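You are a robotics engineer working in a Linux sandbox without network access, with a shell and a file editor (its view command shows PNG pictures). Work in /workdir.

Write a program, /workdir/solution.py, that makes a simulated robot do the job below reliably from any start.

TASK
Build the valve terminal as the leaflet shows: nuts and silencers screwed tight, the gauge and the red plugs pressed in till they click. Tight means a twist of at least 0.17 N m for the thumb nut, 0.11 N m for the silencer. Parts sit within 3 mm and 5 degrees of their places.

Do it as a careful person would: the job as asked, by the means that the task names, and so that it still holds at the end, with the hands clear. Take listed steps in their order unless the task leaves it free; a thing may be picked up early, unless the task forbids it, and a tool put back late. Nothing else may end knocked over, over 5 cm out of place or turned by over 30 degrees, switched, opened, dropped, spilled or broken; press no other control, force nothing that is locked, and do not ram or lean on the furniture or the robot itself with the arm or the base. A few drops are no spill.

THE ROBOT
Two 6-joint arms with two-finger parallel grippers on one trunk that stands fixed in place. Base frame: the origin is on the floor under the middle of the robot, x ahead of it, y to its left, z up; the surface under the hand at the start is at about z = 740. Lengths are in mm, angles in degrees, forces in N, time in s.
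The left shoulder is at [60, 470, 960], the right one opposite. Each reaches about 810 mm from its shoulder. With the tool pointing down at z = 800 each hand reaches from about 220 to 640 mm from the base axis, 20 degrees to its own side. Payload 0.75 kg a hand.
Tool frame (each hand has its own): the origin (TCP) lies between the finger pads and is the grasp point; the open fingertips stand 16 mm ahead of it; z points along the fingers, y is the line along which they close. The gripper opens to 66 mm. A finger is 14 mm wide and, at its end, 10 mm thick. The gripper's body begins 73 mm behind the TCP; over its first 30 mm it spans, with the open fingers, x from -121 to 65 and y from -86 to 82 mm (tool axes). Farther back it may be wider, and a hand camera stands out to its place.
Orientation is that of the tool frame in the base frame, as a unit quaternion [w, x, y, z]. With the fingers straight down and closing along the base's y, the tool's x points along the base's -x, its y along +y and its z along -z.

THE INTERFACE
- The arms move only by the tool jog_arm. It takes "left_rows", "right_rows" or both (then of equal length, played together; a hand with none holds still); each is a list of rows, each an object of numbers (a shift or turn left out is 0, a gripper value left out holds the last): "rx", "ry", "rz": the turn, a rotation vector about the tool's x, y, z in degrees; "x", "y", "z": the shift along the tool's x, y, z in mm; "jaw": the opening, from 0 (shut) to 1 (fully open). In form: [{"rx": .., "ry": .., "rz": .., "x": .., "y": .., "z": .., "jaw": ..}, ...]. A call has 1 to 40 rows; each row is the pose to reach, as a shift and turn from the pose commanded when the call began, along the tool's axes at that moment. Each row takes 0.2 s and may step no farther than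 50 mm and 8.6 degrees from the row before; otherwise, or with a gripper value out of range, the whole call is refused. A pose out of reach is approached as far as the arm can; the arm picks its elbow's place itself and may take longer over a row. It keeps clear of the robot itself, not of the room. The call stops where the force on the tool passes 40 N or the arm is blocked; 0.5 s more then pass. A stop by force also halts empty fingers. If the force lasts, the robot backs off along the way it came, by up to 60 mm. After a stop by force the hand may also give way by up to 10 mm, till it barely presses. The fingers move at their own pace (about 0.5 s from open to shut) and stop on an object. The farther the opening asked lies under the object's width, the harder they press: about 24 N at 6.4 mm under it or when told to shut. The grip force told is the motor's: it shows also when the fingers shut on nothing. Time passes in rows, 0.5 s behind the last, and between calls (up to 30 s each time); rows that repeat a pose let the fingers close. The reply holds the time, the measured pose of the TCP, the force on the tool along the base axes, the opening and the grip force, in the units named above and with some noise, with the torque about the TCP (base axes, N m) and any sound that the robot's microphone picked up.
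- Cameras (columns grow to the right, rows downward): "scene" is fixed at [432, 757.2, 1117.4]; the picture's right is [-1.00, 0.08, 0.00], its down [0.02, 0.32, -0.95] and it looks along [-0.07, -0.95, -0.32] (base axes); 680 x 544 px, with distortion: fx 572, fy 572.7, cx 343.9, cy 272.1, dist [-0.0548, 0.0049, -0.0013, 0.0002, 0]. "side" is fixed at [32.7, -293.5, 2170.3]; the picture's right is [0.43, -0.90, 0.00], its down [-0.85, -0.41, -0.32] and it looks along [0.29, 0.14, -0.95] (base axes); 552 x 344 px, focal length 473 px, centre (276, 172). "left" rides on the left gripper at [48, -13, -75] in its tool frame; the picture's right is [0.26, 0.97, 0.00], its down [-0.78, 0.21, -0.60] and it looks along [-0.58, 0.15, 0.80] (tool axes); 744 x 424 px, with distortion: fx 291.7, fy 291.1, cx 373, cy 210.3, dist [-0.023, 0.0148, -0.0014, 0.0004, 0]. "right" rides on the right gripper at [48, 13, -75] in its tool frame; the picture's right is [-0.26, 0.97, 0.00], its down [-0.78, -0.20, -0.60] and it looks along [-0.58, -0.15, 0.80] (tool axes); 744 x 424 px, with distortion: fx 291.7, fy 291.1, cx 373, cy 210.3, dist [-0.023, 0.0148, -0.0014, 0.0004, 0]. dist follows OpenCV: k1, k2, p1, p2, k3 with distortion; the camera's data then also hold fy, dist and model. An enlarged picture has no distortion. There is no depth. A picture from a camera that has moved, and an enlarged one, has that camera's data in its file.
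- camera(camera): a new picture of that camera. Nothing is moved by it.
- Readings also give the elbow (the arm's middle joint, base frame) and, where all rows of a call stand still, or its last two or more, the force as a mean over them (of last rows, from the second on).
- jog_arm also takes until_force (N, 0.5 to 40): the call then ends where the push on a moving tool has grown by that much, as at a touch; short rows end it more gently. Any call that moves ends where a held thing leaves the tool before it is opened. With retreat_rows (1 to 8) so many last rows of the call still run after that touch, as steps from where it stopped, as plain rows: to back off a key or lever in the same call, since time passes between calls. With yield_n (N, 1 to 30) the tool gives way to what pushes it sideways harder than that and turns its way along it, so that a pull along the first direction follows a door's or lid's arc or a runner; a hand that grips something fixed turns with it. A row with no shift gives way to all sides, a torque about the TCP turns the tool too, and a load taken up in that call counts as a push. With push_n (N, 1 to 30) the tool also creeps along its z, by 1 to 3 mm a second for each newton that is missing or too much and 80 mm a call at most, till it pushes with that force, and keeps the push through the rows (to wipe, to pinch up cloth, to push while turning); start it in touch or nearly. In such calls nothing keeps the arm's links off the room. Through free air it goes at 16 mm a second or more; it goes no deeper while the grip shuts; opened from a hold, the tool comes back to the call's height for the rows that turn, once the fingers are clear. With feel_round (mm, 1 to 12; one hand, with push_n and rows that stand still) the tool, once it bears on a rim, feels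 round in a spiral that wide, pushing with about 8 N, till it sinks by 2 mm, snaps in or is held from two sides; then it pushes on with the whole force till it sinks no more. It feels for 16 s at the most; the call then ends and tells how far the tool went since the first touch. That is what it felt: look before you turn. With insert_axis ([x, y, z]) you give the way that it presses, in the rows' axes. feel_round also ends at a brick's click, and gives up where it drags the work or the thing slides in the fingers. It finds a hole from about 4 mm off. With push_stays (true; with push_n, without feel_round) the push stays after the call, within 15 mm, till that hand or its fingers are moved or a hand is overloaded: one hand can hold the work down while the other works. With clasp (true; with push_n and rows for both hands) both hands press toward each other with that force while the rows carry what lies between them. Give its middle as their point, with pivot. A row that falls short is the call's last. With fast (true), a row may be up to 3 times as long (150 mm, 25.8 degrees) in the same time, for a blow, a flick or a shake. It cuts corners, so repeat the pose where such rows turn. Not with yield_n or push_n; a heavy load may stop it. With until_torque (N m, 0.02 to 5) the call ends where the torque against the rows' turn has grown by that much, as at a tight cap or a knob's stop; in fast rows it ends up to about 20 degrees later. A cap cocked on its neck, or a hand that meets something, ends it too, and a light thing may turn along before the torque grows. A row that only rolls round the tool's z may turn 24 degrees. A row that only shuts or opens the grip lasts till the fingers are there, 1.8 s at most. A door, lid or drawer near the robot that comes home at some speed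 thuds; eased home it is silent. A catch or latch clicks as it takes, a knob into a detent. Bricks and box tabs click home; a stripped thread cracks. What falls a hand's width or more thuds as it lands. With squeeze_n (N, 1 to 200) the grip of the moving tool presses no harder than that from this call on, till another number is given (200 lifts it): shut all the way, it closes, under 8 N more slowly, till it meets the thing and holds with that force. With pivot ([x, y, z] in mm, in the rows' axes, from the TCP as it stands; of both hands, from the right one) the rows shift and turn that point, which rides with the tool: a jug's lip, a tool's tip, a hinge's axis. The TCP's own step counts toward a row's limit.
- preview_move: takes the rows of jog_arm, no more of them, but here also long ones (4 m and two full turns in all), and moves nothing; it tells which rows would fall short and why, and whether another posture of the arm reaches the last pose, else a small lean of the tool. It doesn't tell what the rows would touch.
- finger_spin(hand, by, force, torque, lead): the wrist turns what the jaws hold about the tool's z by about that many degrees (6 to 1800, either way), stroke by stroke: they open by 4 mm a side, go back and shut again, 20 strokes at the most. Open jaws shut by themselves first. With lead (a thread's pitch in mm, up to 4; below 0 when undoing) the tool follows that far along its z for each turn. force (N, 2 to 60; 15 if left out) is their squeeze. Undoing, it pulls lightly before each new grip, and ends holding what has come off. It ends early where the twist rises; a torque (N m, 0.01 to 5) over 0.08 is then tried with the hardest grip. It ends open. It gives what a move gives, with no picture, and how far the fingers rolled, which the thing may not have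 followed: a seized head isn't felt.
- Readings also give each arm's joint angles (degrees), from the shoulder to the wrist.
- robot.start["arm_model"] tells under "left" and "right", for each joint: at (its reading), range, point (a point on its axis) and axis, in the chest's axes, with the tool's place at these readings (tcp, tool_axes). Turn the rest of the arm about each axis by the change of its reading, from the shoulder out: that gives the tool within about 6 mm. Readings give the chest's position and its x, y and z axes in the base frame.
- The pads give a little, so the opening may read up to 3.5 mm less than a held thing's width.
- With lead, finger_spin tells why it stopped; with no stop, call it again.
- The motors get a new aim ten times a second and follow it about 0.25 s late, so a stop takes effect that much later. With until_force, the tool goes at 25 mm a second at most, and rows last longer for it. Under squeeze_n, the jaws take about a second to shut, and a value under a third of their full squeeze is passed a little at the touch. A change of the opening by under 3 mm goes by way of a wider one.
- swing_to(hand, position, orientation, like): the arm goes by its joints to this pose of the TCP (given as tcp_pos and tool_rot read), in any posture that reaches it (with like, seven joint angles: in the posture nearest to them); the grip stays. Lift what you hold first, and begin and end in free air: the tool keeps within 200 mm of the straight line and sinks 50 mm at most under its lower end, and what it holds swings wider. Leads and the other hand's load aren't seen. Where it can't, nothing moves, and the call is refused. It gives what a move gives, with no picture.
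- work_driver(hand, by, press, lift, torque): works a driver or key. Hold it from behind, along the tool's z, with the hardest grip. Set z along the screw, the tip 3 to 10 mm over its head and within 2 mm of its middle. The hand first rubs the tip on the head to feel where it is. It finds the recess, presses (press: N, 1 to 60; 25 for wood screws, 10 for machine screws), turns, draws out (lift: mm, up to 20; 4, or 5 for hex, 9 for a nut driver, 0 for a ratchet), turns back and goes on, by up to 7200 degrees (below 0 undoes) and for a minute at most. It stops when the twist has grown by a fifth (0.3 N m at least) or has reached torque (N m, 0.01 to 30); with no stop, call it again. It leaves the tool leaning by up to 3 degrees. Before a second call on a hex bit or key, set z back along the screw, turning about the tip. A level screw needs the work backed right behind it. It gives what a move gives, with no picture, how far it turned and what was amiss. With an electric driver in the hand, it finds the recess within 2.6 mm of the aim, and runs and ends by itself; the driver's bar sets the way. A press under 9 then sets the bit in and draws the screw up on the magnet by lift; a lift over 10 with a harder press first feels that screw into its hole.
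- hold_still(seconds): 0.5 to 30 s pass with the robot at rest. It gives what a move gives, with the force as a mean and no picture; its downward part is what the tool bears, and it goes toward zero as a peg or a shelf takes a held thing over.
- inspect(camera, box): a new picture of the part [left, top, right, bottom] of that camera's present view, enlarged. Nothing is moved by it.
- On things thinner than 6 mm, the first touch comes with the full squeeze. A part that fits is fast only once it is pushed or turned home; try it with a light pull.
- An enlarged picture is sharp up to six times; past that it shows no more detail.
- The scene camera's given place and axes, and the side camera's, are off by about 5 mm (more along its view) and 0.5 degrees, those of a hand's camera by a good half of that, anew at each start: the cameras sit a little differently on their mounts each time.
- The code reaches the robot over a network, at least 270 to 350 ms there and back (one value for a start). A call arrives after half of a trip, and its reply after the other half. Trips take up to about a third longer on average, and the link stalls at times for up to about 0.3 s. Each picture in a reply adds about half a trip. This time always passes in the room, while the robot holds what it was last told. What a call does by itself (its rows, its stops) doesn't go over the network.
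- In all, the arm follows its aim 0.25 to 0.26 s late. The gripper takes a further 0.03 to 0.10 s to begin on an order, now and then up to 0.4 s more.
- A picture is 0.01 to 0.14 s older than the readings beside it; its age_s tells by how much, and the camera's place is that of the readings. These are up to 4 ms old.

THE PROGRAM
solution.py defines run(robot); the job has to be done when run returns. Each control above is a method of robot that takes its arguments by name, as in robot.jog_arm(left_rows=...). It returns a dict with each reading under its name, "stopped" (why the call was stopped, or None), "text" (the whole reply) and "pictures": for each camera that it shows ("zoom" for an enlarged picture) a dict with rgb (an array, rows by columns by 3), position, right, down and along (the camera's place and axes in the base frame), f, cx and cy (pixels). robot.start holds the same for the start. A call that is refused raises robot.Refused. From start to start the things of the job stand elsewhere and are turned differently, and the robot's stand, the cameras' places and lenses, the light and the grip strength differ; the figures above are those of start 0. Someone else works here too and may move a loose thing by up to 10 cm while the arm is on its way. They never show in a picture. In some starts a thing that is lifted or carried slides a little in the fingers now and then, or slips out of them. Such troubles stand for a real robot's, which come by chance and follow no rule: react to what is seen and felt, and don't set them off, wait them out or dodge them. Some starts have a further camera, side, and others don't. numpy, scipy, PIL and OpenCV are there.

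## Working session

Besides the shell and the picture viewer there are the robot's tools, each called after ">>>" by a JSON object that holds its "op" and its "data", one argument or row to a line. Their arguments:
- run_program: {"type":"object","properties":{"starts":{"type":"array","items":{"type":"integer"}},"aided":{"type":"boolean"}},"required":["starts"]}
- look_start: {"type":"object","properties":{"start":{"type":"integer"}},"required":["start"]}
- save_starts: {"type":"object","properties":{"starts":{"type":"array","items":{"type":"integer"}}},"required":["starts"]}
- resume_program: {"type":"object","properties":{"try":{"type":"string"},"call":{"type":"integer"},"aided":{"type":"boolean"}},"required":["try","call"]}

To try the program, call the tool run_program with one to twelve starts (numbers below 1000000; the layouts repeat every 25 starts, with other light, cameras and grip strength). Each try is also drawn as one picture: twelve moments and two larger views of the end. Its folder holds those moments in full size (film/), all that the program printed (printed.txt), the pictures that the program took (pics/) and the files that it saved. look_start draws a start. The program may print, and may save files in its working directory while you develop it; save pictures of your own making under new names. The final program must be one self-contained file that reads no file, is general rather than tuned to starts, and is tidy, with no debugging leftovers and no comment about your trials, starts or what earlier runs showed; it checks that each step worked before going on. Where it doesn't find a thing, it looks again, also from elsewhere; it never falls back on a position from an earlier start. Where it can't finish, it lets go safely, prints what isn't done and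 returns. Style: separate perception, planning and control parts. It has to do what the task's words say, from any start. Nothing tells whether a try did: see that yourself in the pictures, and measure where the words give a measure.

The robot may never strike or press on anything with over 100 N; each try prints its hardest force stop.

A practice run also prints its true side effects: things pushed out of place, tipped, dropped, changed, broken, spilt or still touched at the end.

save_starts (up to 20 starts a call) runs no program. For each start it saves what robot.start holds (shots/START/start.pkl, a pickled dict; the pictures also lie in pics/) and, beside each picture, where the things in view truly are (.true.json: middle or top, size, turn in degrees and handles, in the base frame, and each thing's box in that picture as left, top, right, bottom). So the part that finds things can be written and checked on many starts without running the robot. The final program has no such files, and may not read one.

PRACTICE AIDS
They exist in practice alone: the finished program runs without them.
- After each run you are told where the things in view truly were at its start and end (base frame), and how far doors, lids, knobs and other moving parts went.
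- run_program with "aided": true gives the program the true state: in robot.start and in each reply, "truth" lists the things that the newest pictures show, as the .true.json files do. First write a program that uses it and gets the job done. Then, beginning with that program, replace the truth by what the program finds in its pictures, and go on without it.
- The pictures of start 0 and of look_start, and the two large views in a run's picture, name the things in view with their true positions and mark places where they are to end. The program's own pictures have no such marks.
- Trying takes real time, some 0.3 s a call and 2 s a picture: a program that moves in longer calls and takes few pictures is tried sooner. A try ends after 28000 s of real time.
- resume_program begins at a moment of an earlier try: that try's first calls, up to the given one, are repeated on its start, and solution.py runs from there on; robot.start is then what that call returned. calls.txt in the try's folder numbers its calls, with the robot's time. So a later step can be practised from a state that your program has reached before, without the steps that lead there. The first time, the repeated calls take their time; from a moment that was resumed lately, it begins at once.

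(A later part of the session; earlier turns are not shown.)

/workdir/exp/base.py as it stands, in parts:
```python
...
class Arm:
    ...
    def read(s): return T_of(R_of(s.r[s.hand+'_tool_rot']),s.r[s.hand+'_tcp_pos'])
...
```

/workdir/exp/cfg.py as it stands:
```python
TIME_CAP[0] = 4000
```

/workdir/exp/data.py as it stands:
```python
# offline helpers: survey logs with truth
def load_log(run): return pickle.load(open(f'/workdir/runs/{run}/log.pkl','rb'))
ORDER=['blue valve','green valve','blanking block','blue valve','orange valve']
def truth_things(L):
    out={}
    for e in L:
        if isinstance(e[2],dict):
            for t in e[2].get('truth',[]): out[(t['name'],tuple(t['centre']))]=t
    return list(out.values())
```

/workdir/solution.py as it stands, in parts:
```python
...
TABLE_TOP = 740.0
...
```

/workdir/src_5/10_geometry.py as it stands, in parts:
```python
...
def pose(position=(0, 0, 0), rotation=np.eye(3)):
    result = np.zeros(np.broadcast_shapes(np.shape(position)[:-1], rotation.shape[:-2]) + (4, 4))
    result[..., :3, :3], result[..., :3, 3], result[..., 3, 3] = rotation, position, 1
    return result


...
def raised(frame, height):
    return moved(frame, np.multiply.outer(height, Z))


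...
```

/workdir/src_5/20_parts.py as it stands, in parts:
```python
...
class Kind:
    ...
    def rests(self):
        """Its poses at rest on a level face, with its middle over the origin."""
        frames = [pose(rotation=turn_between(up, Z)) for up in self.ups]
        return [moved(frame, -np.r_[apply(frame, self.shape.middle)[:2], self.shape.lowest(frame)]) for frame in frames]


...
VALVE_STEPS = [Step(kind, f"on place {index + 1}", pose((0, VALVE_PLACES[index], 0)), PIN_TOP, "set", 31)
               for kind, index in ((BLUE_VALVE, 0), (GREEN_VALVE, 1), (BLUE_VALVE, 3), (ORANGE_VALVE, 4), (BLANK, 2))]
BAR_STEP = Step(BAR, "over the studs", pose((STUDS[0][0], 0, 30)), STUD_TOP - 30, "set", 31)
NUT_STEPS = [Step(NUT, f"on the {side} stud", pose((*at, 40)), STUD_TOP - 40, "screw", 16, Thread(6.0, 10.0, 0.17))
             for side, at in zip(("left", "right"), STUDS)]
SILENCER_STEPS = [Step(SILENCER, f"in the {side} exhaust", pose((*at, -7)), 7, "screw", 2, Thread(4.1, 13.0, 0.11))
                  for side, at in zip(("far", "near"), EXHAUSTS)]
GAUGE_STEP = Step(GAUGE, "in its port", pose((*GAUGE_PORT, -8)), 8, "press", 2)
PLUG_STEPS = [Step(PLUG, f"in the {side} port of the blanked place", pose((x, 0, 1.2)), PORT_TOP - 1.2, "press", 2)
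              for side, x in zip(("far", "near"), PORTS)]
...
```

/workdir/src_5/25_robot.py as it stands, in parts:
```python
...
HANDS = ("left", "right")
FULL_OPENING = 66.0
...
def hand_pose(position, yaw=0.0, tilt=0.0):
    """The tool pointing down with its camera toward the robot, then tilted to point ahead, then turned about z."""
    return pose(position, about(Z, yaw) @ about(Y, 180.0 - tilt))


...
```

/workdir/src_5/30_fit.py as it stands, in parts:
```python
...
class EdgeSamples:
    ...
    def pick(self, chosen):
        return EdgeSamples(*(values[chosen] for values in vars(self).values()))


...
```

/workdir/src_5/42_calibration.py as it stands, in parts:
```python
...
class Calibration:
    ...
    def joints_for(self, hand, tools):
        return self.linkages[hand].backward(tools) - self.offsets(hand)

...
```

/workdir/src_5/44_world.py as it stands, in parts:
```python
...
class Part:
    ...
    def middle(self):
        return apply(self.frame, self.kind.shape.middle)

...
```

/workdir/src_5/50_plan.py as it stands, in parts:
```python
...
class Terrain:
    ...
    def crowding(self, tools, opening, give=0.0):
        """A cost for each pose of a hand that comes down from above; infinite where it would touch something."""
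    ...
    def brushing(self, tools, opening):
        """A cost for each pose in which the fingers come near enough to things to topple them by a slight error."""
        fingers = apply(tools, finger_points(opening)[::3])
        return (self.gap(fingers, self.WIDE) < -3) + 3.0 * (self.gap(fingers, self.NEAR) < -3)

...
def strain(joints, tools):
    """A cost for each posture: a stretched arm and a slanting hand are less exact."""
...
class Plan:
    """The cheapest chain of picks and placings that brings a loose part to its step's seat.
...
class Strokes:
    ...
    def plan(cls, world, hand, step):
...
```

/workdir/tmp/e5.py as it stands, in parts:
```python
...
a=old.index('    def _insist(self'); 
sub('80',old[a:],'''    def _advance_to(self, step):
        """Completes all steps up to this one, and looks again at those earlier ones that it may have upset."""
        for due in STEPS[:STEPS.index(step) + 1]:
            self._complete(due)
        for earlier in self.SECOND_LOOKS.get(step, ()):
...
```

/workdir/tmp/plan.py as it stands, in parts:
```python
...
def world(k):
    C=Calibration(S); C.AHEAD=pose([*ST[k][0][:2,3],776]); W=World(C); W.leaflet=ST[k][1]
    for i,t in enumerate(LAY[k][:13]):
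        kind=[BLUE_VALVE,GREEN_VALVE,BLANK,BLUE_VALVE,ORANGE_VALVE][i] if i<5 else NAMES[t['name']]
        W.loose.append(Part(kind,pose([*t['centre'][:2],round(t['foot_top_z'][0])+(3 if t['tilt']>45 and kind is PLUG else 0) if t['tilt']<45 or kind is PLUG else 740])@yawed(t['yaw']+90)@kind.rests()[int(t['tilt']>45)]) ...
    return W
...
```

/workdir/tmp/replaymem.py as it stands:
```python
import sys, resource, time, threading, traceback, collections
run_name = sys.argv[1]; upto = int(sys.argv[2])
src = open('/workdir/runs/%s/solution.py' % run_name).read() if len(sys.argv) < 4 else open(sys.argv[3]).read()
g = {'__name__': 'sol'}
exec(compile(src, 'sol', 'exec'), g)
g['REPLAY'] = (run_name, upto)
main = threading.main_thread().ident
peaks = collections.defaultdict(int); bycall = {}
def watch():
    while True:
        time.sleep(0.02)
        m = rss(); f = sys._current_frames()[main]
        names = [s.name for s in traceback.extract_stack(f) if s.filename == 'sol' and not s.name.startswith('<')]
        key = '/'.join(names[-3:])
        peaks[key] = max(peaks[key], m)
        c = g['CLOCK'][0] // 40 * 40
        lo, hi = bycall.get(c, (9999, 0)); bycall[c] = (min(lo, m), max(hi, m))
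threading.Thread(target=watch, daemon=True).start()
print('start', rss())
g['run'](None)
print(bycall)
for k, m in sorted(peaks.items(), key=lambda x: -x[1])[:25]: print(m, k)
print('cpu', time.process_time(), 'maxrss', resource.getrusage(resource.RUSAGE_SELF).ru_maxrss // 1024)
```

```bash
cd /workdir; cp -r src src_5b; cat > tmp/ed1.py <<'EOF'
import sys; sys.path.insert(0,'/workdir/tmp'); from sub import sub
sub('10', '''        """For each ray: the multiple of it at which it first hits, the solid hit and the normal there."""
        depth =''', '''        """For each ray: the multiple of it at which it first hits, the solid hit and the normal there."""
        batches = [self._cast_batch(origin, batch) for batch in np.array_split(rays, len(rays) // 3000 + 1)]
        return tuple(map(np.concatenate, zip(*batches)))

    def _cast_batch(self, origin, rays):
        depth =''')
sub('50', 'len(reached) // 1000 + 1', 'len(reached) // 200 + 1')
sub('50', '''        self.maps = {margin: np.full(self.SIZE[::-1], TABLE_TOP, np.float32)
                     for margin in (self.TIGHT, self.NEAR, self.WIDE)}
        for corners in sorted(pieces, key=lambda corners: corners[:, 2].max()):
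            outline = cv2.convexHull(np.round(corners[:, :2] - self.CORNER).astype(np.int32))
            for margin, heights in self.maps.items():
                cv2.fillConvexPoly(heights, outline, corners[:, 2].max())
                cv2.polylines(heights, [outline], True, corners[:, 2].max(), int(2 * margin))
''', '''        self._pieces = sorted(pieces, key=lambda corners: corners[:, 2].max())
        self._maps = {}

    def _map(self, margin):
        if margin not in self._maps:
            heights = self._maps[margin] = np.full(self.SIZE[::-1], TABLE_TOP, np.float32)
            for corners in self._pieces:
                outline = cv2.convexHull(np.round(corners[:, :2] - self.CORNER).astype(np.int32))
                cv2.fillConvexPoly(heights, outline, corners[:, 2].max())
                cv2.polylines(heights, [outline], True, corners[:, 2].max(), int(2 * margin))
        return self._maps[margin]
''')
sub('50', 'return self.maps[margin][y, x]', 'return self._map(margin)[y, x]')
EOF
python3 tmp/ed1.py; grep -n "\.maps" src/*.py; ./mk exp/cfg.py; cp solution.py tmp/dev_mem.py; timeout 570 ./py tmp/replaymem.py 033_start305 100000 tmp/dev_mem.py 2>&1 | cut -c1-900
```

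```text
start 94
Trouble with the blue valve on place 1: the left arm did not get where it should (stopped in row 12 (left hand): the held thing left the tool; the commanded pose is now the measured one).
Trouble with the orange valve on place 5: the right arm did not get where it should (stopped in row 8 (right hand): the held thing left the tool; the commanded pose is now the measured one).
{0: (97, 208), 40: (208, 297), 80: (297, 298), 120: (252, 380), 160: (252, 315), 200: (284, 284), 240: (284, 284), 280: (284, 284), 320: (250, 321), 360: (295, 295), 400: (295, 307), 440: (262, 323), 480: (298, 298), 520: (271, 385), 560: (278, 278), 600: (248, 320), 640: (281, 281), 680: (281, 283), 720: (283, 283), 760: (283, 283), 800: (278, 397), 840: (275, 370), 880: (307, 328)}
397 _costs/joints_for/backward
397 _costs/brushing/apply
397 crowding/gap/height
397 _costs/crowding/apply
397 _link_places/_place_costs/_costs
397 brushing/gap/height
397 _costs/crowding/gap
397 _costs/brushing/gap
397 joints_for/backward/about
397 _costs/crowding/finger_points
390 _costs/raised/moved
385 _place_costs/_costs/strain
385 _costs/brushing/finger_points
380 _place_costs/_costs/joints_for
358 _best_pick/pick/_costs
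358 _settle_on_pick/correct/_link_places
352 gap/height/_map
352 play/pose_twist/turn_vector
352 travel/follow/play
352 fit_shape/sample_edges/pick
352 cast_rays/cast/_cast_batch
352 fit_shape/best_shift/edge_response
352 fit_shape/sample_edges/shows
352 fit/fit_shape/find_edges
352 cast/_cast_batch/unit
cpu 323.86005565 maxrss 397
```

```bash
cd /workdir; cat src/00_head.txt src/20_parts.py src/42_calibration.py; sed -n 1,60p src/30_fit.py
```

```text
"""Builds the valve terminal of the leaflet with two arms and the cameras on their hands.

Perception fits models of the manifold and the parts to the pictures, and learns from the manifold where the hands
truly are. Planning finds clear ways, grasps and stops for a regrasp. Control moves the soft arms, sets, screws and
presses the parts in, and checks each step before the next.
"""



# ======================================================================================
# The things of the job. A part's origin is the middle of its foot; z is up when it stands.
# The station's origin lies on the manifold's top face under the middle valve, with the ports toward -x.
# ======================================================================================

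TABLE_TOP = 740.0
MANIFOLD_HEIGHT = 36.0
VALVE_PLACES = (56.0, 28.0, 0.0, -28.0, -56.0)
PORTS = (-47.0, -71.0)
PORT_TOP = 10.0
PIN_TOP = 7.5
STUDS = ((-10.0, 90.0), (-10.0, -90.0))
STUD_TOP = 53.5
EXHAUSTS = ((12.0, -140.0), (-66.0, -140.0))
GAUGE_PORT = (-27.0, -180.0)
DIAL_HEIGHT, ARC_RADIUS, ARC_ANGLE = 34.8, 13.0, 13.5
MAT_X, MAT_Y = (-130.0, 550.0), (-800.0, 360.0)

MAT, ALUMINIUM, STEEL, GREY = (98, 125, 112), (200, 200, 198), (150, 150, 140), (162, 167, 169)
DARK, BLACK, WHITE, HOLE = (68, 69, 71), (48, 48, 49), (216, 216, 214), (85, 85, 80)
BLUE, GREEN, ORANGE, RED = (64, 126, 196), (70, 152, 90), (208, 98, 66), (188, 48, 52)
BRASS, OLIVE, BRONZE, YELLOW = (164, 139, 68), (88, 102, 52), (158, 116, 68), (210, 165, 40)


def manifold_shape():
    solids = [block((-84, 34), (-204, 110), (-30, 0), ALUMINIUM),
              block((-90, 42), (-233, 139), (-MANIFOLD_HEIGHT, -30), DARK)]
    for y in VALVE_PLACES:
        solids.append(paint(rectangle((-26, 26), (y - 10.5, y + 10.5), 0), DARK))
        solids += [paint(circle(2.2, 0.05, (x, y), 12), STEEL) for x in (2, -4, -10)]
        solids += [rod(2, (0, PIN_TOP), HOLE, (x, y), 1.2, 12) for x in (-19, 12)]
        for x in PORTS:
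            solids += [rod(6.8, (0, 8), ALUMINIUM, (x, y), corners=16), rod(7.2, (8, PORT_TOP), BLUE, (x, y)),
                       paint(circle(3.3, PORT_TOP, (x, y), 16), HOLE)]
    solids += [rod(3, (0, STUD_TOP), STEEL, at, corners=16) for at in STUDS]
    solids += [paint(circle(5.2, 0, at), HOLE) for at in EXHAUSTS]
    return Shape(solids + [paint(circle(4.4, 0, GAUGE_PORT), HOLE)])


def leaflet_shape():
    """A board that leans back along x, cut into level strips."""
    rims = [rectangle((x - 96, x - 92), (-210, 210), x * 265 / 188) for x in np.linspace(0, 188, 20)]
    return Shape([Solid(low, high, WHITE) for low, high in zip(rims, rims[1:])])


def valve_shape(colour):
    return Shape([block((3.8, 27), (-10.7, 10.7), (30, 45.3), colour), block((-27, 27), (-11, 11), (0, 30), GREY),
                  block((-27.6, -27), (-10, 10), (3, 25.7), BLACK), paint(circle(2, 45.3, (20.7, 0), 12), YELLOW)])


MANIFOLD = manifold_shape()
BENCH = Shape([block(MAT_X, MAT_Y, (-MANIFOLD_HEIGHT - 20, -MANIFOLD_HEIGHT), MAT),
               block((-32, 142), (-407, -289), (-MANIFOLD_HEIGHT, -20), GREY),
               block((-34, -18), (-219, -204.5), (-23, -7), OLIVE)])
LEAFLET = leaflet_shape()


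@dataclass
class Pinch:
    """Where the pads may meet a part: the line along which they close, a point on it and the width there."""
    axis: np.ndarray
    point: tuple
    width: float


@dataclass(eq=False)
class Kind:
    """A sort of part. Its shape's first solid has the colour that gives it away.

    `ups` are its own directions that may point up when it rests, and `alike` is the turn about z
    after which it fits its seat just the same (0 for any turn)."""
    name: str
    shape: Shape
    ups: tuple
    pinches: tuple
    alike: float
    is_round: bool = False

    def rests(self):
        """Its poses at rest on a level face, with its middle over the origin."""
        frames = [pose(rotation=turn_between(up, Z)) for up in self.ups]
        return [moved(frame, -np.r_[apply(frame, self.shape.middle)[:2], self.shape.lowest(frame)]) for frame in frames]


def tipped(angle):
    """The direction of a part that points up when it has tipped over by that angle."""
    return about(Y, angle) @ Z


BLOCK_PINCHES = (*(Pinch(Y, (x, 0, 22), 22) for x in (0, -15, 15)), Pinch(X, (0, 0, 22), 54), Pinch(Z, (-12, 0, 15), 30))


def valve_kind(name, colour):
    return Kind(name, valve_shape(colour), (Z, Y, -Y, X, -X, tipped(153.6)), BLOCK_PINCHES, 360)


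BLUE_VALVE = valve_kind("blue valve", BLUE)
GREEN_VALVE = valve_kind("green valve", GREEN)
ORANGE_VALVE = valve_kind("orange valve", ORANGE)
BLANK = Kind("blanking block",
             Shape([block((-27, 27), (-11, 11), (0, 30), BLACK), block((8.2, 24.2), (-8.1, 8.1), (30, 33.4), WHITE)]),
             (Z, Y, -Y, X, -X, tipped(174.5)), BLOCK_PINCHES, 360)
BAR = Kind("clamp bar",
           Shape([block((-8, 8), (-102, 102), (0, 10), BRASS)]
                 + [paint(circle(3.7, 10, (0, y)), (70, 55, 25)) for y in (90, -90)]),
           (Z, X), (Pinch(X, (0, 0, 6.2), 16), Pinch(Z, (0, 0, 5), 10)), 180)
NUT = Kind("thumb nut",
           Shape([rod(12.2, (7, 18.2), BLACK), rod(7.5, (0, 7), BLACK),
                  paint(circle(3.3, 18.2, corners=16), (8, 8, 8))]),
           (Z, X, -Z, tipped(56)), (Pinch(Y, (0, 0, 12.6), 24.4), Pinch(Z, (0, 0, 9.1), 18.2)), 0, True)
SILENCER = Kind("silencer",
                Shape([rod(8.5, (22.5, 43.2), BRONZE, top_radius=6.3), rod(9.8, (7.6, 22.5), OLIVE),
                       rod(4.9, (0, 7.6), OLIVE), rod(6.3, (43.2, 45), BRONZE, top_radius=4.7)]),
                (Z, X), (Pinch(Y, (0, 0, 17), 19.6), Pinch(Z, (0, 0, 22.5), 45)), 0, True)
GAUGE = Kind("gauge",
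             Shape([rod(17.9, (17, DIAL_HEIGHT), BLACK, corners=32), rod(3.7, (0, 8), OLIVE), rod(6.4, (8, 17), OLIVE),
                    paint(circle(15.9, DIAL_HEIGHT, corners=32), WHITE)]),
             (Z, X, -Z, tipped(50.5)), (Pinch(Y, (0, 0, 26), 35.8), Pinch(Z, (0, 0, 17.4), 34.8)), 360, True)
PLUG = Kind("red plug",
            Shape([rod(6, (8.8, 25.6), RED), rod(2.8, (0, 8.8), RED), rod(6, (25.6, 27), RED, top_radius=4.7)]),
            (Z, X), (Pinch(Y, (0, 0, 19), 12), Pinch(Z, (0, 0, 13.5), 27)), 0, True)
KINDS = (BLUE_VALVE, GREEN_VALVE, ORANGE_VALVE, BAR, BLANK, GAUGE, SILENCER, PLUG, NUT)


@dataclass
class Thread:
    """How far above its seat a screw's thread starts, how high on it the fingertips go, and the twist that is tight."""
    length: float
    hold: float
    twist: float
    pitch: float = 1.0


@dataclass(eq=False)
class Step:
    """One part of the leaflet: its seat in the station, how far above it the part enters, how it is fixed,
    and by how much the hand that brings it may slant."""
    kind: Kind
    where: str
    seat: np.ndarray
    entry: float
    fixing: str
    slant: float
    thread: Thread = None

    def __str__(self):
        return f"the {self.kind.name} {self.where}"

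    @property
    def start_height(self):
        """How far above its seat the part stands once it has been brought there."""
        return self.thread.length if self.thread else 0.0

    def sits_right(self, offset):
        """Whether a part with this pose in the seat's frame is in its seat, or on the thread to it."""
        alike = self.kind.alike
        skew = (heading(offset[:, 0]) + alike / 2) % alike - alike / 2 if alike else 0.0
        return (np.hypot(*offset[:2, 3]) < 2.5 and offset[2, 3] < self.start_height + 2.5
                and angle_between(offset[:3, 2], Z) < 4.5 and abs(skew) < 4.5)


VALVE_STEPS = [Step(kind, f"on place {index + 1}", pose((0, VALVE_PLACES[index], 0)), PIN_TOP, "set", 31)
               for kind, index in ((BLUE_VALVE, 0), (GREEN_VALVE, 1), (BLUE_VALVE, 3), (ORANGE_VALVE, 4), (BLANK, 2))]
BAR_STEP = Step(BAR, "over the studs", pose((STUDS[0][0], 0, 30)), STUD_TOP - 30, "set", 31)
NUT_STEPS = [Step(NUT, f"on the {side} stud", pose((*at, 40)), STUD_TOP - 40, "screw", 16, Thread(6.0, 10.0, 0.17))
             for side, at in zip(("left", "right"), STUDS)]
SILENCER_STEPS = [Step(SILENCER, f"in the {side} exhaust", pose((*at, -7)), 7, "screw", 2, Thread(4.1, 13.0, 0.11))
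                  for side, at in zip(("far", "near"), EXHAUSTS)]
GAUGE_STEP = Step(GAUGE, "in its port", pose((*GAUGE_PORT, -8)), 8, "press", 2)
PLUG_STEPS = [Step(PLUG, f"in the {side} port of the blanked place", pose((x, 0, 1.2)), PORT_TOP - 1.2, "press", 2)
              for side, x in zip(("far", "near"), PORTS)]
STEPS = [*VALVE_STEPS, BAR_STEP, *NUT_STEPS, *SILENCER_STEPS, GAUGE_STEP, *PLUG_STEPS]


# ======================================================================================
# Perception: where the hands and their cameras truly are
# ======================================================================================

def read_pose(reply, hand):
    w, x, y, z = reply[hand + "_tool_rot"]
    return pose(reply[hand + "_tcp_pos"], Rotation.from_quat([x, y, z, w]).as_matrix())


class Calibration:
    """Each joint's offset, each camera's shift on its mount and the manifold's pose, from sightings of the manifold."""

    ARM_DOUBT = (1.5, 1.5, 2.0, 4.0, 4.0, 4.0, 2.5, 2.5, 2.5, 0.3, 0.3, 0.3)
    MANIFOLD_DOUBT = (200.0, 200.0, 1.0, 0.005, 0.005, 20.0)
    AHEAD = pose((400, -60, TABLE_TOP + MANIFOLD_HEIGHT))
    MISFIT = spread(0.3, 0.3, 0.3, 0.12, 0.12, 0.1)

    def __init__(self, start):
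        self.linkages = {hand: Linkage(hand, start) for hand in HANDS}
        self.nominal_mounts = {hand: inverse(read_pose(start, hand)) @ Picture(start["pictures"][hand]).frame
                               for hand in HANDS}
        self.prior = spread(*(2 * self.ARM_DOUBT + self.MANIFOLD_DOUBT))
        self.covariance = self.prior
        self.values = np.zeros(30)
        self.sightings = []

    def offsets(self, hand):
        return self.values[12 * HANDS.index(hand):][:6]

    def mount(self, hand):
        return self.nominal_mounts[hand] @ twist_pose(self.values[12 * HANDS.index(hand) + 6:][:6])

    def tool(self, hand, joints):
        return self.linkages[hand].forward(joints + self.offsets(hand))

    def joints_for(self, hand, tools):
        return self.linkages[hand].backward(tools) - self.offsets(hand)

    def camera(self, hand, joints):
        return self.tool(hand, joints) @ self.mount(hand)

    def joints_of_picture(self, hand, picture, near):
        return self.linkages[hand].backward(picture.frame @ inverse(self.nominal_mounts[hand]), near)

    def knows(self, hand):
        return sum(sighting[0] == hand for sighting in self.sightings)

    @property
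    def station(self):
        return self.AHEAD @ twist_pose(self.values[24:])

    def _predict(self, hand, joints):
        """The manifold's pose in the camera's frame, and how each value moves it in its own frame."""
        seen = inverse(self.camera(hand, joints)) @ self.station
        jacobian = np.zeros((6, 30))
        first = 12 * HANDS.index(hand)
        twists = self.linkages[hand].twists(joints + self.offsets(hand))
        jacobian[:, first:first + 6] = -adjoint(inverse(self.station)) @ twists
        jacobian[:, first + 6:first + 12] = -adjoint(inverse(seen))
        jacobian[:, 24:] = np.eye(6)
        return seen, jacobian

    def expect(self, hand, joints):
        """The manifold's pose in the camera's frame, with its covariance."""
        seen, jacobian = self._predict(hand, joints)
        return seen, jacobian @ self.covariance @ jacobian.T + 4 * self.MISFIT

    def learn(self, hand, joints, fit):
        weight = np.linalg.inv(np.linalg.inv(fit.information + 1e-6 * np.eye(6)) + self.MISFIT)
        self.sightings.append((hand, joints, fit.frame, weight))
        for _ in range(6):
            information = np.linalg.inv(self.prior)
            pull = -information @ self.values
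            for hand, joints, frame, weight in self.sightings:
                seen, jacobian = self._predict(hand, joints)
                miss = pose_twist(inverse(seen) @ frame)
                if len(self.sightings) > 8:
                    weight = weight / (1 + miss @ weight @ miss / 30)
                information += jacobian.T @ weight @ jacobian
                pull += jacobian.T @ weight @ miss
            self.covariance = np.linalg.inv(information)
            step = self.covariance @ pull
            self.values = self.values + step
            if np.abs(step).max() < 0.2:
                break


def onto_level(picture, camera, pixels, height):
    """Where the rays through the pixels meet the level plane at that height."""
    rays = picture.rays(np.asarray(pixels, float)) @ camera[:3, :3].T
    return camera[:3, 3] + rays * ((height - camera[2, 3]) / np.minimum(rays[..., 2:], -1e-3))


def find_port_grid(picture, camera):
    """The manifold's pose in the camera's frame, from the two rows of blue ports; None when they don't show."""
    red, green, blue = np.moveaxis(picture.rgb.astype(np.float32) + 8, 2, 0)
    mask = (blue > 1.4 * red) & (blue > 1.12 * green) & (blue > 60)
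    stats = cv2.connectedComponentsWithStats(mask.astype(np.uint8))[2][1:]
    whole = picture.shows(stats[:, :2], 1) & picture.shows(stats[:, :2] + stats[:, 2:4], 1)
    stats = stats[whole & (stats[:, 4] > 15) & (stats[:, 4] < 2500)]
    pixels = stats[:, :2] + (stats[:, 2:4] - 1) / 2
    top = TABLE_TOP + MANIFOLD_HEIGHT
    spots = onto_level(picture, camera, pixels, top + PORT_TOP) @ [1, 1j, 0]
    ports = grid(PORTS, VALVE_PLACES, [PORT_TOP - 0.5])
    gaskets = grid((-12, 4, 20), VALVE_PLACES, [0])[None] + 6 * Y
    pattern = (ports - ports[0]) @ [1, 1j, 0]
    lens = np.array([[picture.f, 0, picture.centre[0]], [0, picture.f, picture.centre[1]], [0, 0, 1]])
    best, darkest = None, 0.9
    for first, last in itertools.permutations(spots, 2):
        scale = (last - first) / pattern[4]
        misses = np.abs((first + scale * pattern)[:, None] - spots)
        met = misses.min(1) < 6
        if not 0.7 < abs(scale) < 1.4 or met.sum() < 9:
            continue
        guess = inverse(camera) @ pose((first.real, first.imag, top)) @ yawed(np.angle(scale, True)) @ pose(-ports[0])
        vector, shift = cv2.solvePnPRefineLM(ports[met], pixels[misses.argmin(1)[met]], lens, None,
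                                             cv2.Rodrigues(guess[:3, :3])[0], guess[:3, 3:].copy())
        frame = pose(shift[:, 0], cv2.Rodrigues(vector)[0])
        brightness = np.mean(picture.colours_at(picture.project(apply(frame, gaskets)), 1)[..., 0])
        beside = np.mean(picture.colours_at(picture.project(apply(frame, gaskets + 8 * Y)), 0.5)[..., 0])
        if brightness / beside < darkest:
            best, darkest = frame, brightness / beside
    return best


# ======================================================================================
# Perception: pictures, and fitting a shape's edges to them
# ======================================================================================

COLOUR_AXES = np.array([[1 / 3, 1 / 3, 1 / 3], [0.8, -0.8, 0], [-0.4, -0.4, 0.8]], np.float32)


class Picture:
    """A picture without distortion. `frame` is the camera's pose: x right, y down, z along."""

    def __init__(self, data):
        self.f, self.centre = float(data["f"]), np.array([data["cx"], data["cy"]], float)
        rgb = np.ascontiguousarray(data["rgb"][..., :3])
        if data.get("dist") is not None:
            lens = np.array([[self.f, 0, data["cx"] - 0.5], [0, data["fy"], data["cy"] - 0.5], [0, 0, 1]])
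            plain = np.array([[self.f, 0, data["cx"] - 0.5], [0, self.f, data["cy"] - 0.5], [0, 0, 1]])
            maps = cv2.initUndistortRectifyMap(lens, np.array(data["dist"]), None, plain, rgb.shape[1::-1], cv2.CV_32F)
            rgb = cv2.remap(rgb, *maps, cv2.INTER_CUBIC, borderMode=cv2.BORDER_REPLICATE)
        self.centre -= 0.5
        self.rgb = rgb
        self.size = np.array(rgb.shape[1::-1])
        axes = np.column_stack([data["right"], data["down"], data["along"]])
        self.frame = pose(data["position"], Rotation.from_matrix(axes).as_matrix())
        self._blurred = {}

    def mat_colour(self):
        """The colour in which the mat shows, or None when little of it does."""
        colours = self.rgb[::4, ::4].reshape(-1, 3).astype(float)
        red, green, blue = colours.T
        mat = colours[(green > 1.1 * red) & (green < 1.65 * red) & (green > 0.97 * blue) & (green > 60)]
        return np.median(mat, axis=0) if len(mat) > 0.04 * len(colours) else None

    def balance(self, mat_colour):
        """Takes out the camera's brightness and colour cast."""
        rgb = self.rgb * (np.array(MAT) / mat_colour)
        glare = (self.rgb.max(2) > 250) & (self.rgb.min(2) > 150)
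        rgb[glare] = rgb[glare].max(1, keepdims=True)
        self.rgb = np.clip(rgb.round(), 0, 255).astype(np.uint8)

    def project(self, points):
        """Pixels of points given in the camera's frame."""
        return points[..., :2] / np.maximum(points[..., 2:], 1e-3) * self.f + self.centre

    def rays(self, pixels):
        flat = (pixels - self.centre) / self.f
        return np.concatenate([flat, np.ones_like(flat[..., :1])], -1)

    def shows(self, pixels, margin=0.0):
        return np.all((pixels >= margin) & (pixels <= self.size - 1 - margin), axis=-1)

    def colours_at(self, pixels, blur):
        """Brightness and two colour differences at a two-dimensional array of pixels."""
        if blur not in self._blurred:
            self._blurred[blur] = cv2.GaussianBlur(self.rgb.astype(np.float32) @ COLOUR_AXES.T, (0, 0), blur)
        pixels = pixels.astype(np.float32)
        return cv2.remap(self._blurred[blur], pixels, None, cv2.INTER_LINEAR, borderMode=cv2.BORDER_REPLICATE)
```

```bash
cd /workdir; cat > tmp/ed2.py <<'EOF'
import sys; sys.path.insert(0,'/workdir/tmp'); from sub import sub
sub('50', '''            frame, grasp = np.nonzero(upright & (skews < skew) & (openings == opening))
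            tools = frames[frame] @ grasps[grasp]
            strains = np.max([[strain(self.calibration.joints_for(hand, raised(tools, height)), tools) for hand in HANDS]
                              for height in {0.0, approach}], axis=0)
            reached, opening = np.nonzero(np.isfinite(strains).any(0))[0], min(opening, FULL_OPENING)
            for chosen in np.array_split(reached, len(reached) // 200 + 1):
                strains[:, chosen] += (self.terrain.crowding(tools[chosen], opening, give)
                                       + self.others.brushing(tools[chosen], opening))
            costs[:, frame, grasp] = strains + (skews[frame, grasp] / 15) ** 2
        return costs
''', '''            pairs = np.argwhere(upright & (skews < skew) & (openings == opening))
            for frame, grasp in map(np.transpose, np.array_split(pairs, len(pairs) // 500 + 1)):
                tools = frames[frame] @ grasps[grasp]
                costs[:, frame, grasp] = (self._tool_costs(tools, min(opening, FULL_OPENING), give, approach)
                                          + (skews[frame, grasp] / 15) ** 2)
        return costs

    def _tool_costs(self, tools, opening, give, approach):
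        """Costs by hand and pose of the arm's strain and of the things that stand in the hand's way."""
        costs = np.max([[strain(self.calibration.joints_for(hand, raised(tools, height)), tools) for hand in HANDS]
                        for height in {0.0, approach}], axis=0)
        reached = np.isfinite(costs).any(0)
        costs[:, reached] += (self.terrain.crowding(tools[reached], opening, give)
                              + self.others.brushing(tools[reached], opening))
        return costs
''')
EOF
python3 tmp/ed2.py; ./mk exp/cfg.py; cat tmp/prof.py; cat tmp/plan.py | head -50
```

```text
import sys
argv=sys.argv; __name__='x'
exec(open('tmp/ng.py').read().split("if argv[0]")[0])
import cProfile,pstats
print(len(FINGER_POINTS),len(HOUSING_POINTS))
kind=PLUG; W,step=setting(20,kind); p=Part(kind,pose((520,100,740))@kind.rests()[1]); W.loose=[p]
grasps_of(kind)
cProfile.run('Plan(W,p,step)','tmp/prof.out'); pstats.Stats('tmp/prof.out').sort_stats('cumtime').print_stats(14)
import glob,sys
exec(''.join(open(f).read() for f in sorted(glob.glob('src/[1-5]*.py')))+open('exp/dev.py').read()+open('exp/data.py').read())
NAMES={'clamp bar':BAR,'thumb nut':NUT,'silencer':SILENCER,'blanking plug':PLUG,'pressure gauge':GAUGE}
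LAY=pickle.load(open('tmp/lay.pkl','rb')); S=pickle.load(open('shots/0/start.pkl','rb'))
ST=pickle.load(open('tmp/stations.pkl','rb'))
def world(k):
    C=Calibration(S); C.AHEAD=pose([*ST[k][0][:2,3],776]); W=World(C); W.leaflet=ST[k][1]
    for i,t in enumerate(LAY[k][:13]):
        kind=[BLUE_VALVE,GREEN_VALVE,BLANK,BLUE_VALVE,ORANGE_VALVE][i] if i<5 else NAMES[t['name']]
        W.loose.append(Part(kind,pose([*t['centre'][:2],round(t['foot_top_z'][0])+(3 if t['tilt']>45 and kind is PLUG else 0) if t['tilt']<45 or kind is PLUG else 740])@yawed(t['yaw']+90)@kind.rests()[int(t['tilt']>45)]))
    return W
def desc(W,h,T):
    q=W.calibration.linkages[h].backward(T); return '%s%d/e%d'%(h[0].upper(),angle_between(T[:3,2],-Z),q[2])
if __name__=='__main__':
  print(len(FINGER_POINTS),len(HOUSING_POINTS))
  for k in map(int,sys.argv[1:]):
    W=world(k); out=[]; t0=time.time(); now={h:hand_pose((0,0,0)) for h in HANDS}
    for step in STEPS:
        parts=[p for p in W.loose if p.kind is step.kind]; part=parts[0]; s=''
        for n in range(5):
            P=Plan(W,part,step); pk=P.pick(now)
            if pk is None: s+=' NONE'; break
            sk=pose_twist(inverse(part.frame)@pk.tool@inverse(pk.grasp.tool)); rk=np.linalg.norm(sk[:2]); sk=sk[5]
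            if n==0: s+='%.0f'%pk.cost
            s+=' '+desc(W,pk.hand,pk.tool)+('~%d'%round(sk) if abs(sk)>1 else '')+('r' if rk>3 else '')
            fr,seat=P.place(pk.hand,pk.grasp); s+='>'+desc(W,pk.hand,fr@pk.grasp.tool)[1:]
            if seat: break
            part.frame=fr
        if step.thread:
            h=min(HANDS,key=lambda h:np.linalg.norm(W.calibration.linkages[h].shoulder-(W.station@step.seat)[:3,3])); W.loose.remove(part); st=Strokes.plan(W,h,step); W.loose.append(part)
            if st.last-st.first<320: out.append('win%s %d..%d'%(step.where.split()[2],st.first,st.last))
        W.loose.remove(part); W.seated[step]=0
        if not s.split(' ')[0].isdigit() or int(s.split(' ')[0])>7 or step is NUT_STEPS[0]: out.append(step.kind.name.split()[0][:3]+' '+s)
    print(k,'%.0fs'%(time.time()-t0),' | '.join(out),flush=True)
```

```bash
cd /workdir; cat > tmp/planmem.py <<'EOF'
import sys, tracemalloc
argv=sys.argv; __name__='x'
exec(open('tmp/plan.py').read())
W=world(5); tracemalloc.start()
for step in (VALVE_STEPS[0], BAR_STEP, NUT_STEPS[0], SILENCER_STEPS[0], GAUGE_STEP, PLUG_STEPS[0]):
  for lying in (0, 1):
    part=[p for p in W.loose if p.kind is step.kind][0]
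    if lying: part.frame = pose((*part.middle[:2], 740)) @ step.kind.rests()[1]
    tracemalloc.reset_peak(); t=time.process_time(); P=Plan(W,part,step); a=tracemalloc.get_traced_memory(); pk=P.pick({h:hand_pose((0,0,0)) for h in HANDS})
    print(step.kind.name, lying, len(P.places), len(P.grasps), [x//2**20 for x in a], round(time.process_time()-t,1), pk and round(pk.cost,2)); del P
EOF
./py tmp/planmem.py
```

```text
blue valve 0 73 2400 [27, 42] 3.4 1.5
blue valve 1 601 2400 [28, 76] 14.1 9.67
clamp bar 0 16 554 [28, 36] 0.3 3.68
clamp bar 1 90 554 [27, 38] 1.2 None
thumb nut 0 168 6240 [28, 62] 6.3 1.98
thumb nut 1 384 6240 [29, 104] 11.0 7.83
silencer 0 96 6240 [30, 51] 5.4 0.45
silencer 1 264 6240 [30, 82] 10.9 10.75
gauge 0 145 6240 [31, 63] 5.5 0.08
gauge 1 361 6240 [31, 100] 10.7 5.34
red plug 0 96 6240 [32, 53] 5.2 0.39
red plug 1 264 6240 [32, 84] 11.0 11.76
```

```bash
cd /workdir; cp solution.py tmp/dev_mem.py; (timeout 570 ./py tmp/replaymem.py 033_start308 100000 tmp/dev_mem.py > tmp/rm308.txt 2>&1 &) ; timeout 570 ./py tmp/replaymem.py 033_start305 100000 tmp/dev_mem.py 2>&1 | cut -c1-900 | head -14; sleep 100; cut -c1-1200 tmp/rm308.txt | head -12; tail -1 tmp/rm308.txt
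```

```text
start 94
Trouble with the blue valve on place 1: the left arm did not get where it should (stopped in row 12 (left hand): the held thing left the tool; the commanded pose is now the measured one).
Trouble with the orange valve on place 5: the right arm did not get where it should (stopped in row 8 (right hand): the held thing left the tool; the commanded pose is now the measured one).
{0: (97, 212), 40: (194, 293), 80: (197, 293), 120: (235, 322), 160: (252, 314), 200: (214, 281), 240: (243, 255), 280: (222, 287), 320: (245, 314), 360: (290, 290), 400: (220, 298), 440: (261, 331), 480: (299, 299), 520: (274, 362), 560: (281, 281), 600: (253, 328), 640: (285, 285), 680: (285, 285), 720: (285, 285), 760: (285, 285), 800: (285, 354), 840: (277, 354), 880: (325, 332)}
362 _tool_costs/crowding/gap
362 _settle_on_pick/correct/_link_places
354 gap/height/_map
354 travel/follow/play
354 cast_rays/cast/_cast_batch
354 best_shift/edge_response/colours_at
354 fit/fit_shape/sample_edges
354 fit_shape/sample_edges/cast_rays
354 cast/_cast_batch/unit
354 move_to/route/apply
start 94
Trouble with the green valve on place 2: the right arm did not get where it should (stopped in row 8 (right hand): the held thing left the tool; the commanded pose is now the measured one).
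Trouble with the orange valve on place 5: the right arm did not get where it should (stopped in row 8 (right hand): the held thing left the tool; the commanded pose is now the measured one).
Trouble with the clamp bar over the studs: the left arm did not get where it should (stopped in row 8 (left hand): the held thing left the tool; the commanded pose is now the measured one).
The valve terminal is built.
{0: (97, 210), 40: (192, 293), 80: (293, 294), 120: (294, 294), 160: (257, 330), 200: (299, 304), 240: (304, 304), 280: (304, 305), 320: (260, 325), 360: (301, 301), 400: (301, 306), 440: (306, 306), 480: (245, 306), 520: (284, 284), 560: (284, 284), 600: (284, 331), 640: (331, 331), 680: (331, 331), 720: (331, 365), 760: (365, 365), 800: (286, 365), 840: (286, 286), 880: (286, 296), 920: (296, 296), 960: (296, 296), 1000: (296, 398), 1040: (359, 370), 1080: (370, 370), 1120: (370, 370), 1160: (370, 399), 1200: (399, 399), 1240: (315, 399), 1280: (315, 373), 1320: (373, 381), 1360: (381, 381), 1400: (315, 381)}
399 forward/_places/about
399 cast_rays/cast/_cast_batch
399 cast/_cast_batch/unit
399 best_shift/edge_response/colours_at
399 fit_shape/sample_edges/cast_rays
399 fit/fit_shape/sample_edges
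cpu 377.67118355 maxrss 399
```

View /workdir/runs/033_start308/film.png

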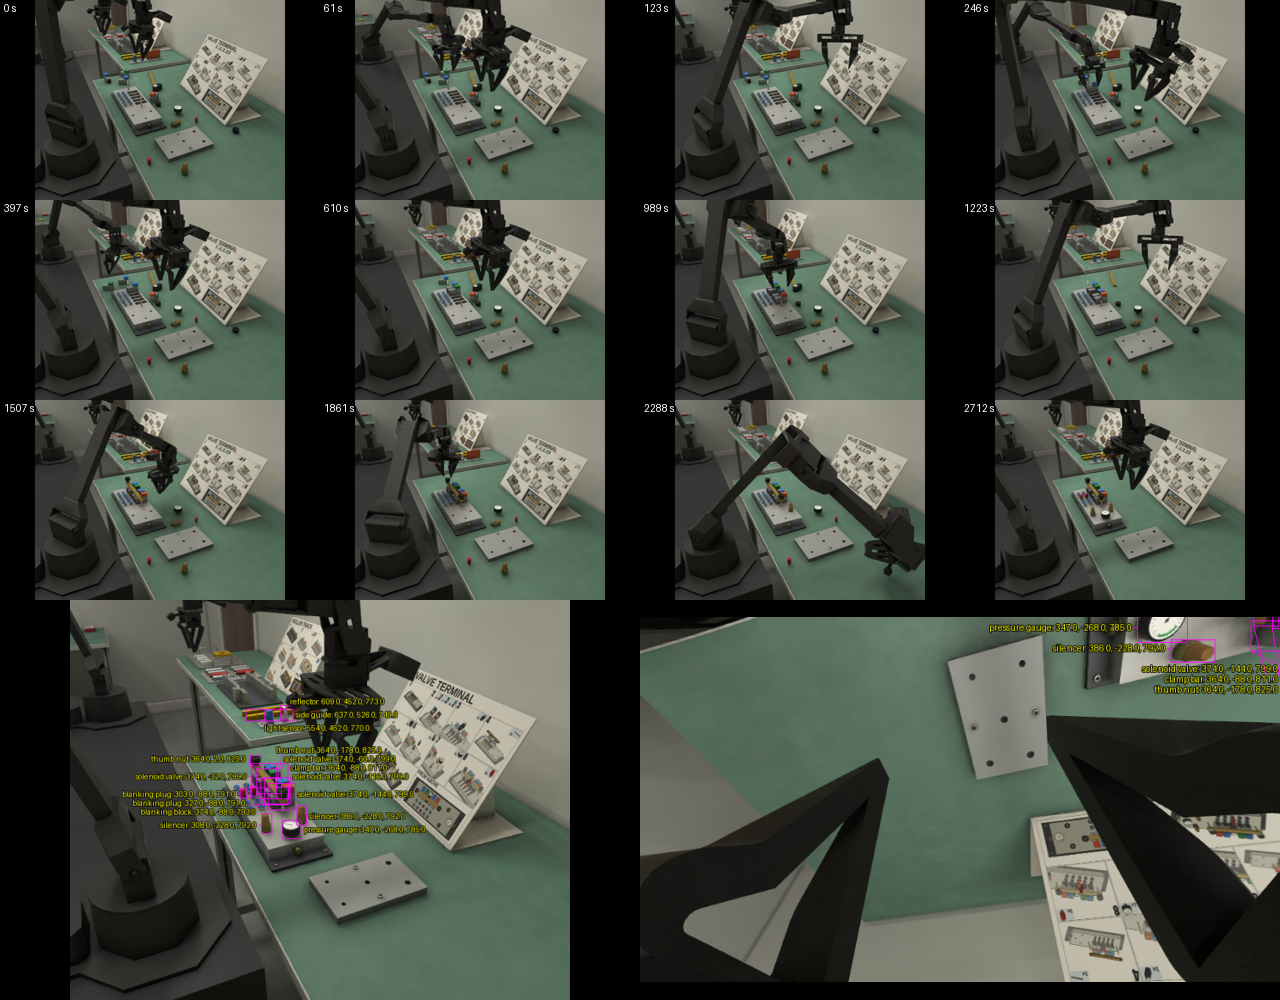

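```bash
cd /workdir; cat mkfinal; ./mkfinal tmp/final.py; cat > tmp/lint.py <<'EOF'
import ast, sys, re, builtins, collections
src = open(sys.argv[1]).read(); tree = ast.parse(src)
loads = collections.Counter(); 
for n in ast.walk(tree):
    if isinstance(n, ast.Name) and isinstance(n.ctx, ast.Load): loads[n.id] += 1
    if isinstance(n, ast.Attribute) and isinstance(n.ctx, ast.Load): loads['.' + n.attr] += 1
    if isinstance(n, ast.keyword) and n.arg: loads['=' + n.arg] += 1
defined = set(dir(builtins))
for n in tree.body:
    names = []
    if isinstance(n, (ast.FunctionDef, ast.ClassDef)): names = [n.name]
    elif isinstance(n, ast.Assign): names = [x.id for t in n.targets for x in ast.walk(t) if isinstance(x, ast.Name)]
    elif isinstance(n, (ast.Import, ast.ImportFrom)): names = [a.asname or a.name for a in n.names]
    defined |= set(names)
    for x in names:
        if not loads[x]: print('unused global', x)
    if isinstance(n, ast.ClassDef):
        for m in n.body:
            ns = [m.name] if isinstance(m, ast.FunctionDef) else [x.id for t in m.targets for x in ast.walk(t) if isinstance(x, ast.Name)] if isinstance(m, ast.Assign) else [m.target.id] if isinstance(m, ast.AnnAssign) else []
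            for x in ns:
                if not x.startswith('__') and not loads['.' + x]: print('unused member', n.name, x)
for n in ast.walk(tree):
    if isinstance(n, ast.Attribute) and isinstance(n.ctx, ast.Store) and not loads['.' + n.attr]: print('attr never read', n.attr, n.lineno)
def check(f, outer):
    st = {x.id for x in ast.walk(f) if isinstance(x, ast.Name) and isinstance(x.ctx, ast.Store)} | {a.arg for x in ast.walk(f) if isinstance(x, ast.arguments) for a in x.args + x.kwonlyargs + [y for y in (x.vararg, x.kwarg) if y]} | {x.name for x in ast.walk(f) if isinstance(x, (ast.FunctionDef, ast.ExceptHandler)) and x is not f and x.name}
    ld = {x.id for x in ast.walk(f) if isinstance(x, ast.Name) and isinstance(x.ctx, ast.Load)}
    for x in st - ld - {'_', 'self'}: print('unused local', f.name, x)
    for x in ld - st - defined - outer: print('UNDEFINED', f.name, x)
for n in tree.body:
    if isinstance(n, ast.FunctionDef): check(n, set())
    if isinstance(n, ast.ClassDef):
        members = {x.id for m in n.body if isinstance(m, ast.Assign) for t in m.targets for x in ast.walk(t) if isinstance(x, ast.Name)}
        for m in n.body:
            if isinstance(m, ast.FunctionDef): check(m, members)
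print(len(src.split('\n')), max(map(len, src.split('\n'))))
for i, l in enumerate(src.split('\n')):
    if re.search(r'\bnote(_\w+)?\(|truth|open\(|pickle|TODO|debug|trial|layout', l): print(i + 1, l)
EOF
python3 tmp/lint.py tmp/final.py; grep -n "#" tmp/final.py | grep -v "=====" 
```

```text
#!/usr/bin/env python3
# builds the final solution.py from src, without the development notes
import glob, re, ast, sys
text = ''.join(open(f).read() for f in sorted(glob.glob('/workdir/src/[1-8]*.py')))
out = []
for line in text.split('\n'):
    if re.match(r'\s*note(_fit|_truth)?\(', line):
        if re.search(r'descend\(|\.steer\(|\.swing\(', line): sys.exit('note with effect: ' + line)
        continue
    out.append(line)
text = '\n'.join(out)
text = open('/workdir/src/00_head.txt').read() + text
ast.parse(text)
assert not re.search(r'\bnote(_fit|_truth)?\(|traceback', text)
open(sys.argv[1] if len(sys.argv) > 1 else '/workdir/solution.py', 'w').write(text)
print(len(text.split('\n')), 'lines; longest', max(map(len, text.split('\n'))))
2755 lines; longest 129
unused member EdgeSamples share
2755 129
22:# Geometry: poses are 4 x 4 matrices; lengths in mm, angles in degrees
275:# The things of the job. A part's origin is the middle of its foot; z is up when it stands.
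276:# The station's origin lies on the manifold's top face under the middle valve, with the ports toward -x.
449:# The robot: the shape of a hand in the tool's frame, and the kinematics of an arm
530:# Perception: pictures, and fitting a shape's edges to them
782:# Perception: finding loose things in wide pictures
1027:# Perception: how a part lies that may have tumbled any way
1116:# Perception: where the hands and their cameras truly are
1241:# Perception: what is known of the table
1375:# Perception: what a hand's camera shows
1530:            # The fingers hide its sides, so the picture gives its direction but not its distance.
1548:# Planning: clear ways for the hands
1642:# Planning: grasps, and where to set a part down when no one grasp brings it to its seat
1902:# Control: one arm, whose joints rest short of their aim by their friction
2161:# Control: what one hand does with its camera's help
2404:# Control: screwing
2515:# The job
```

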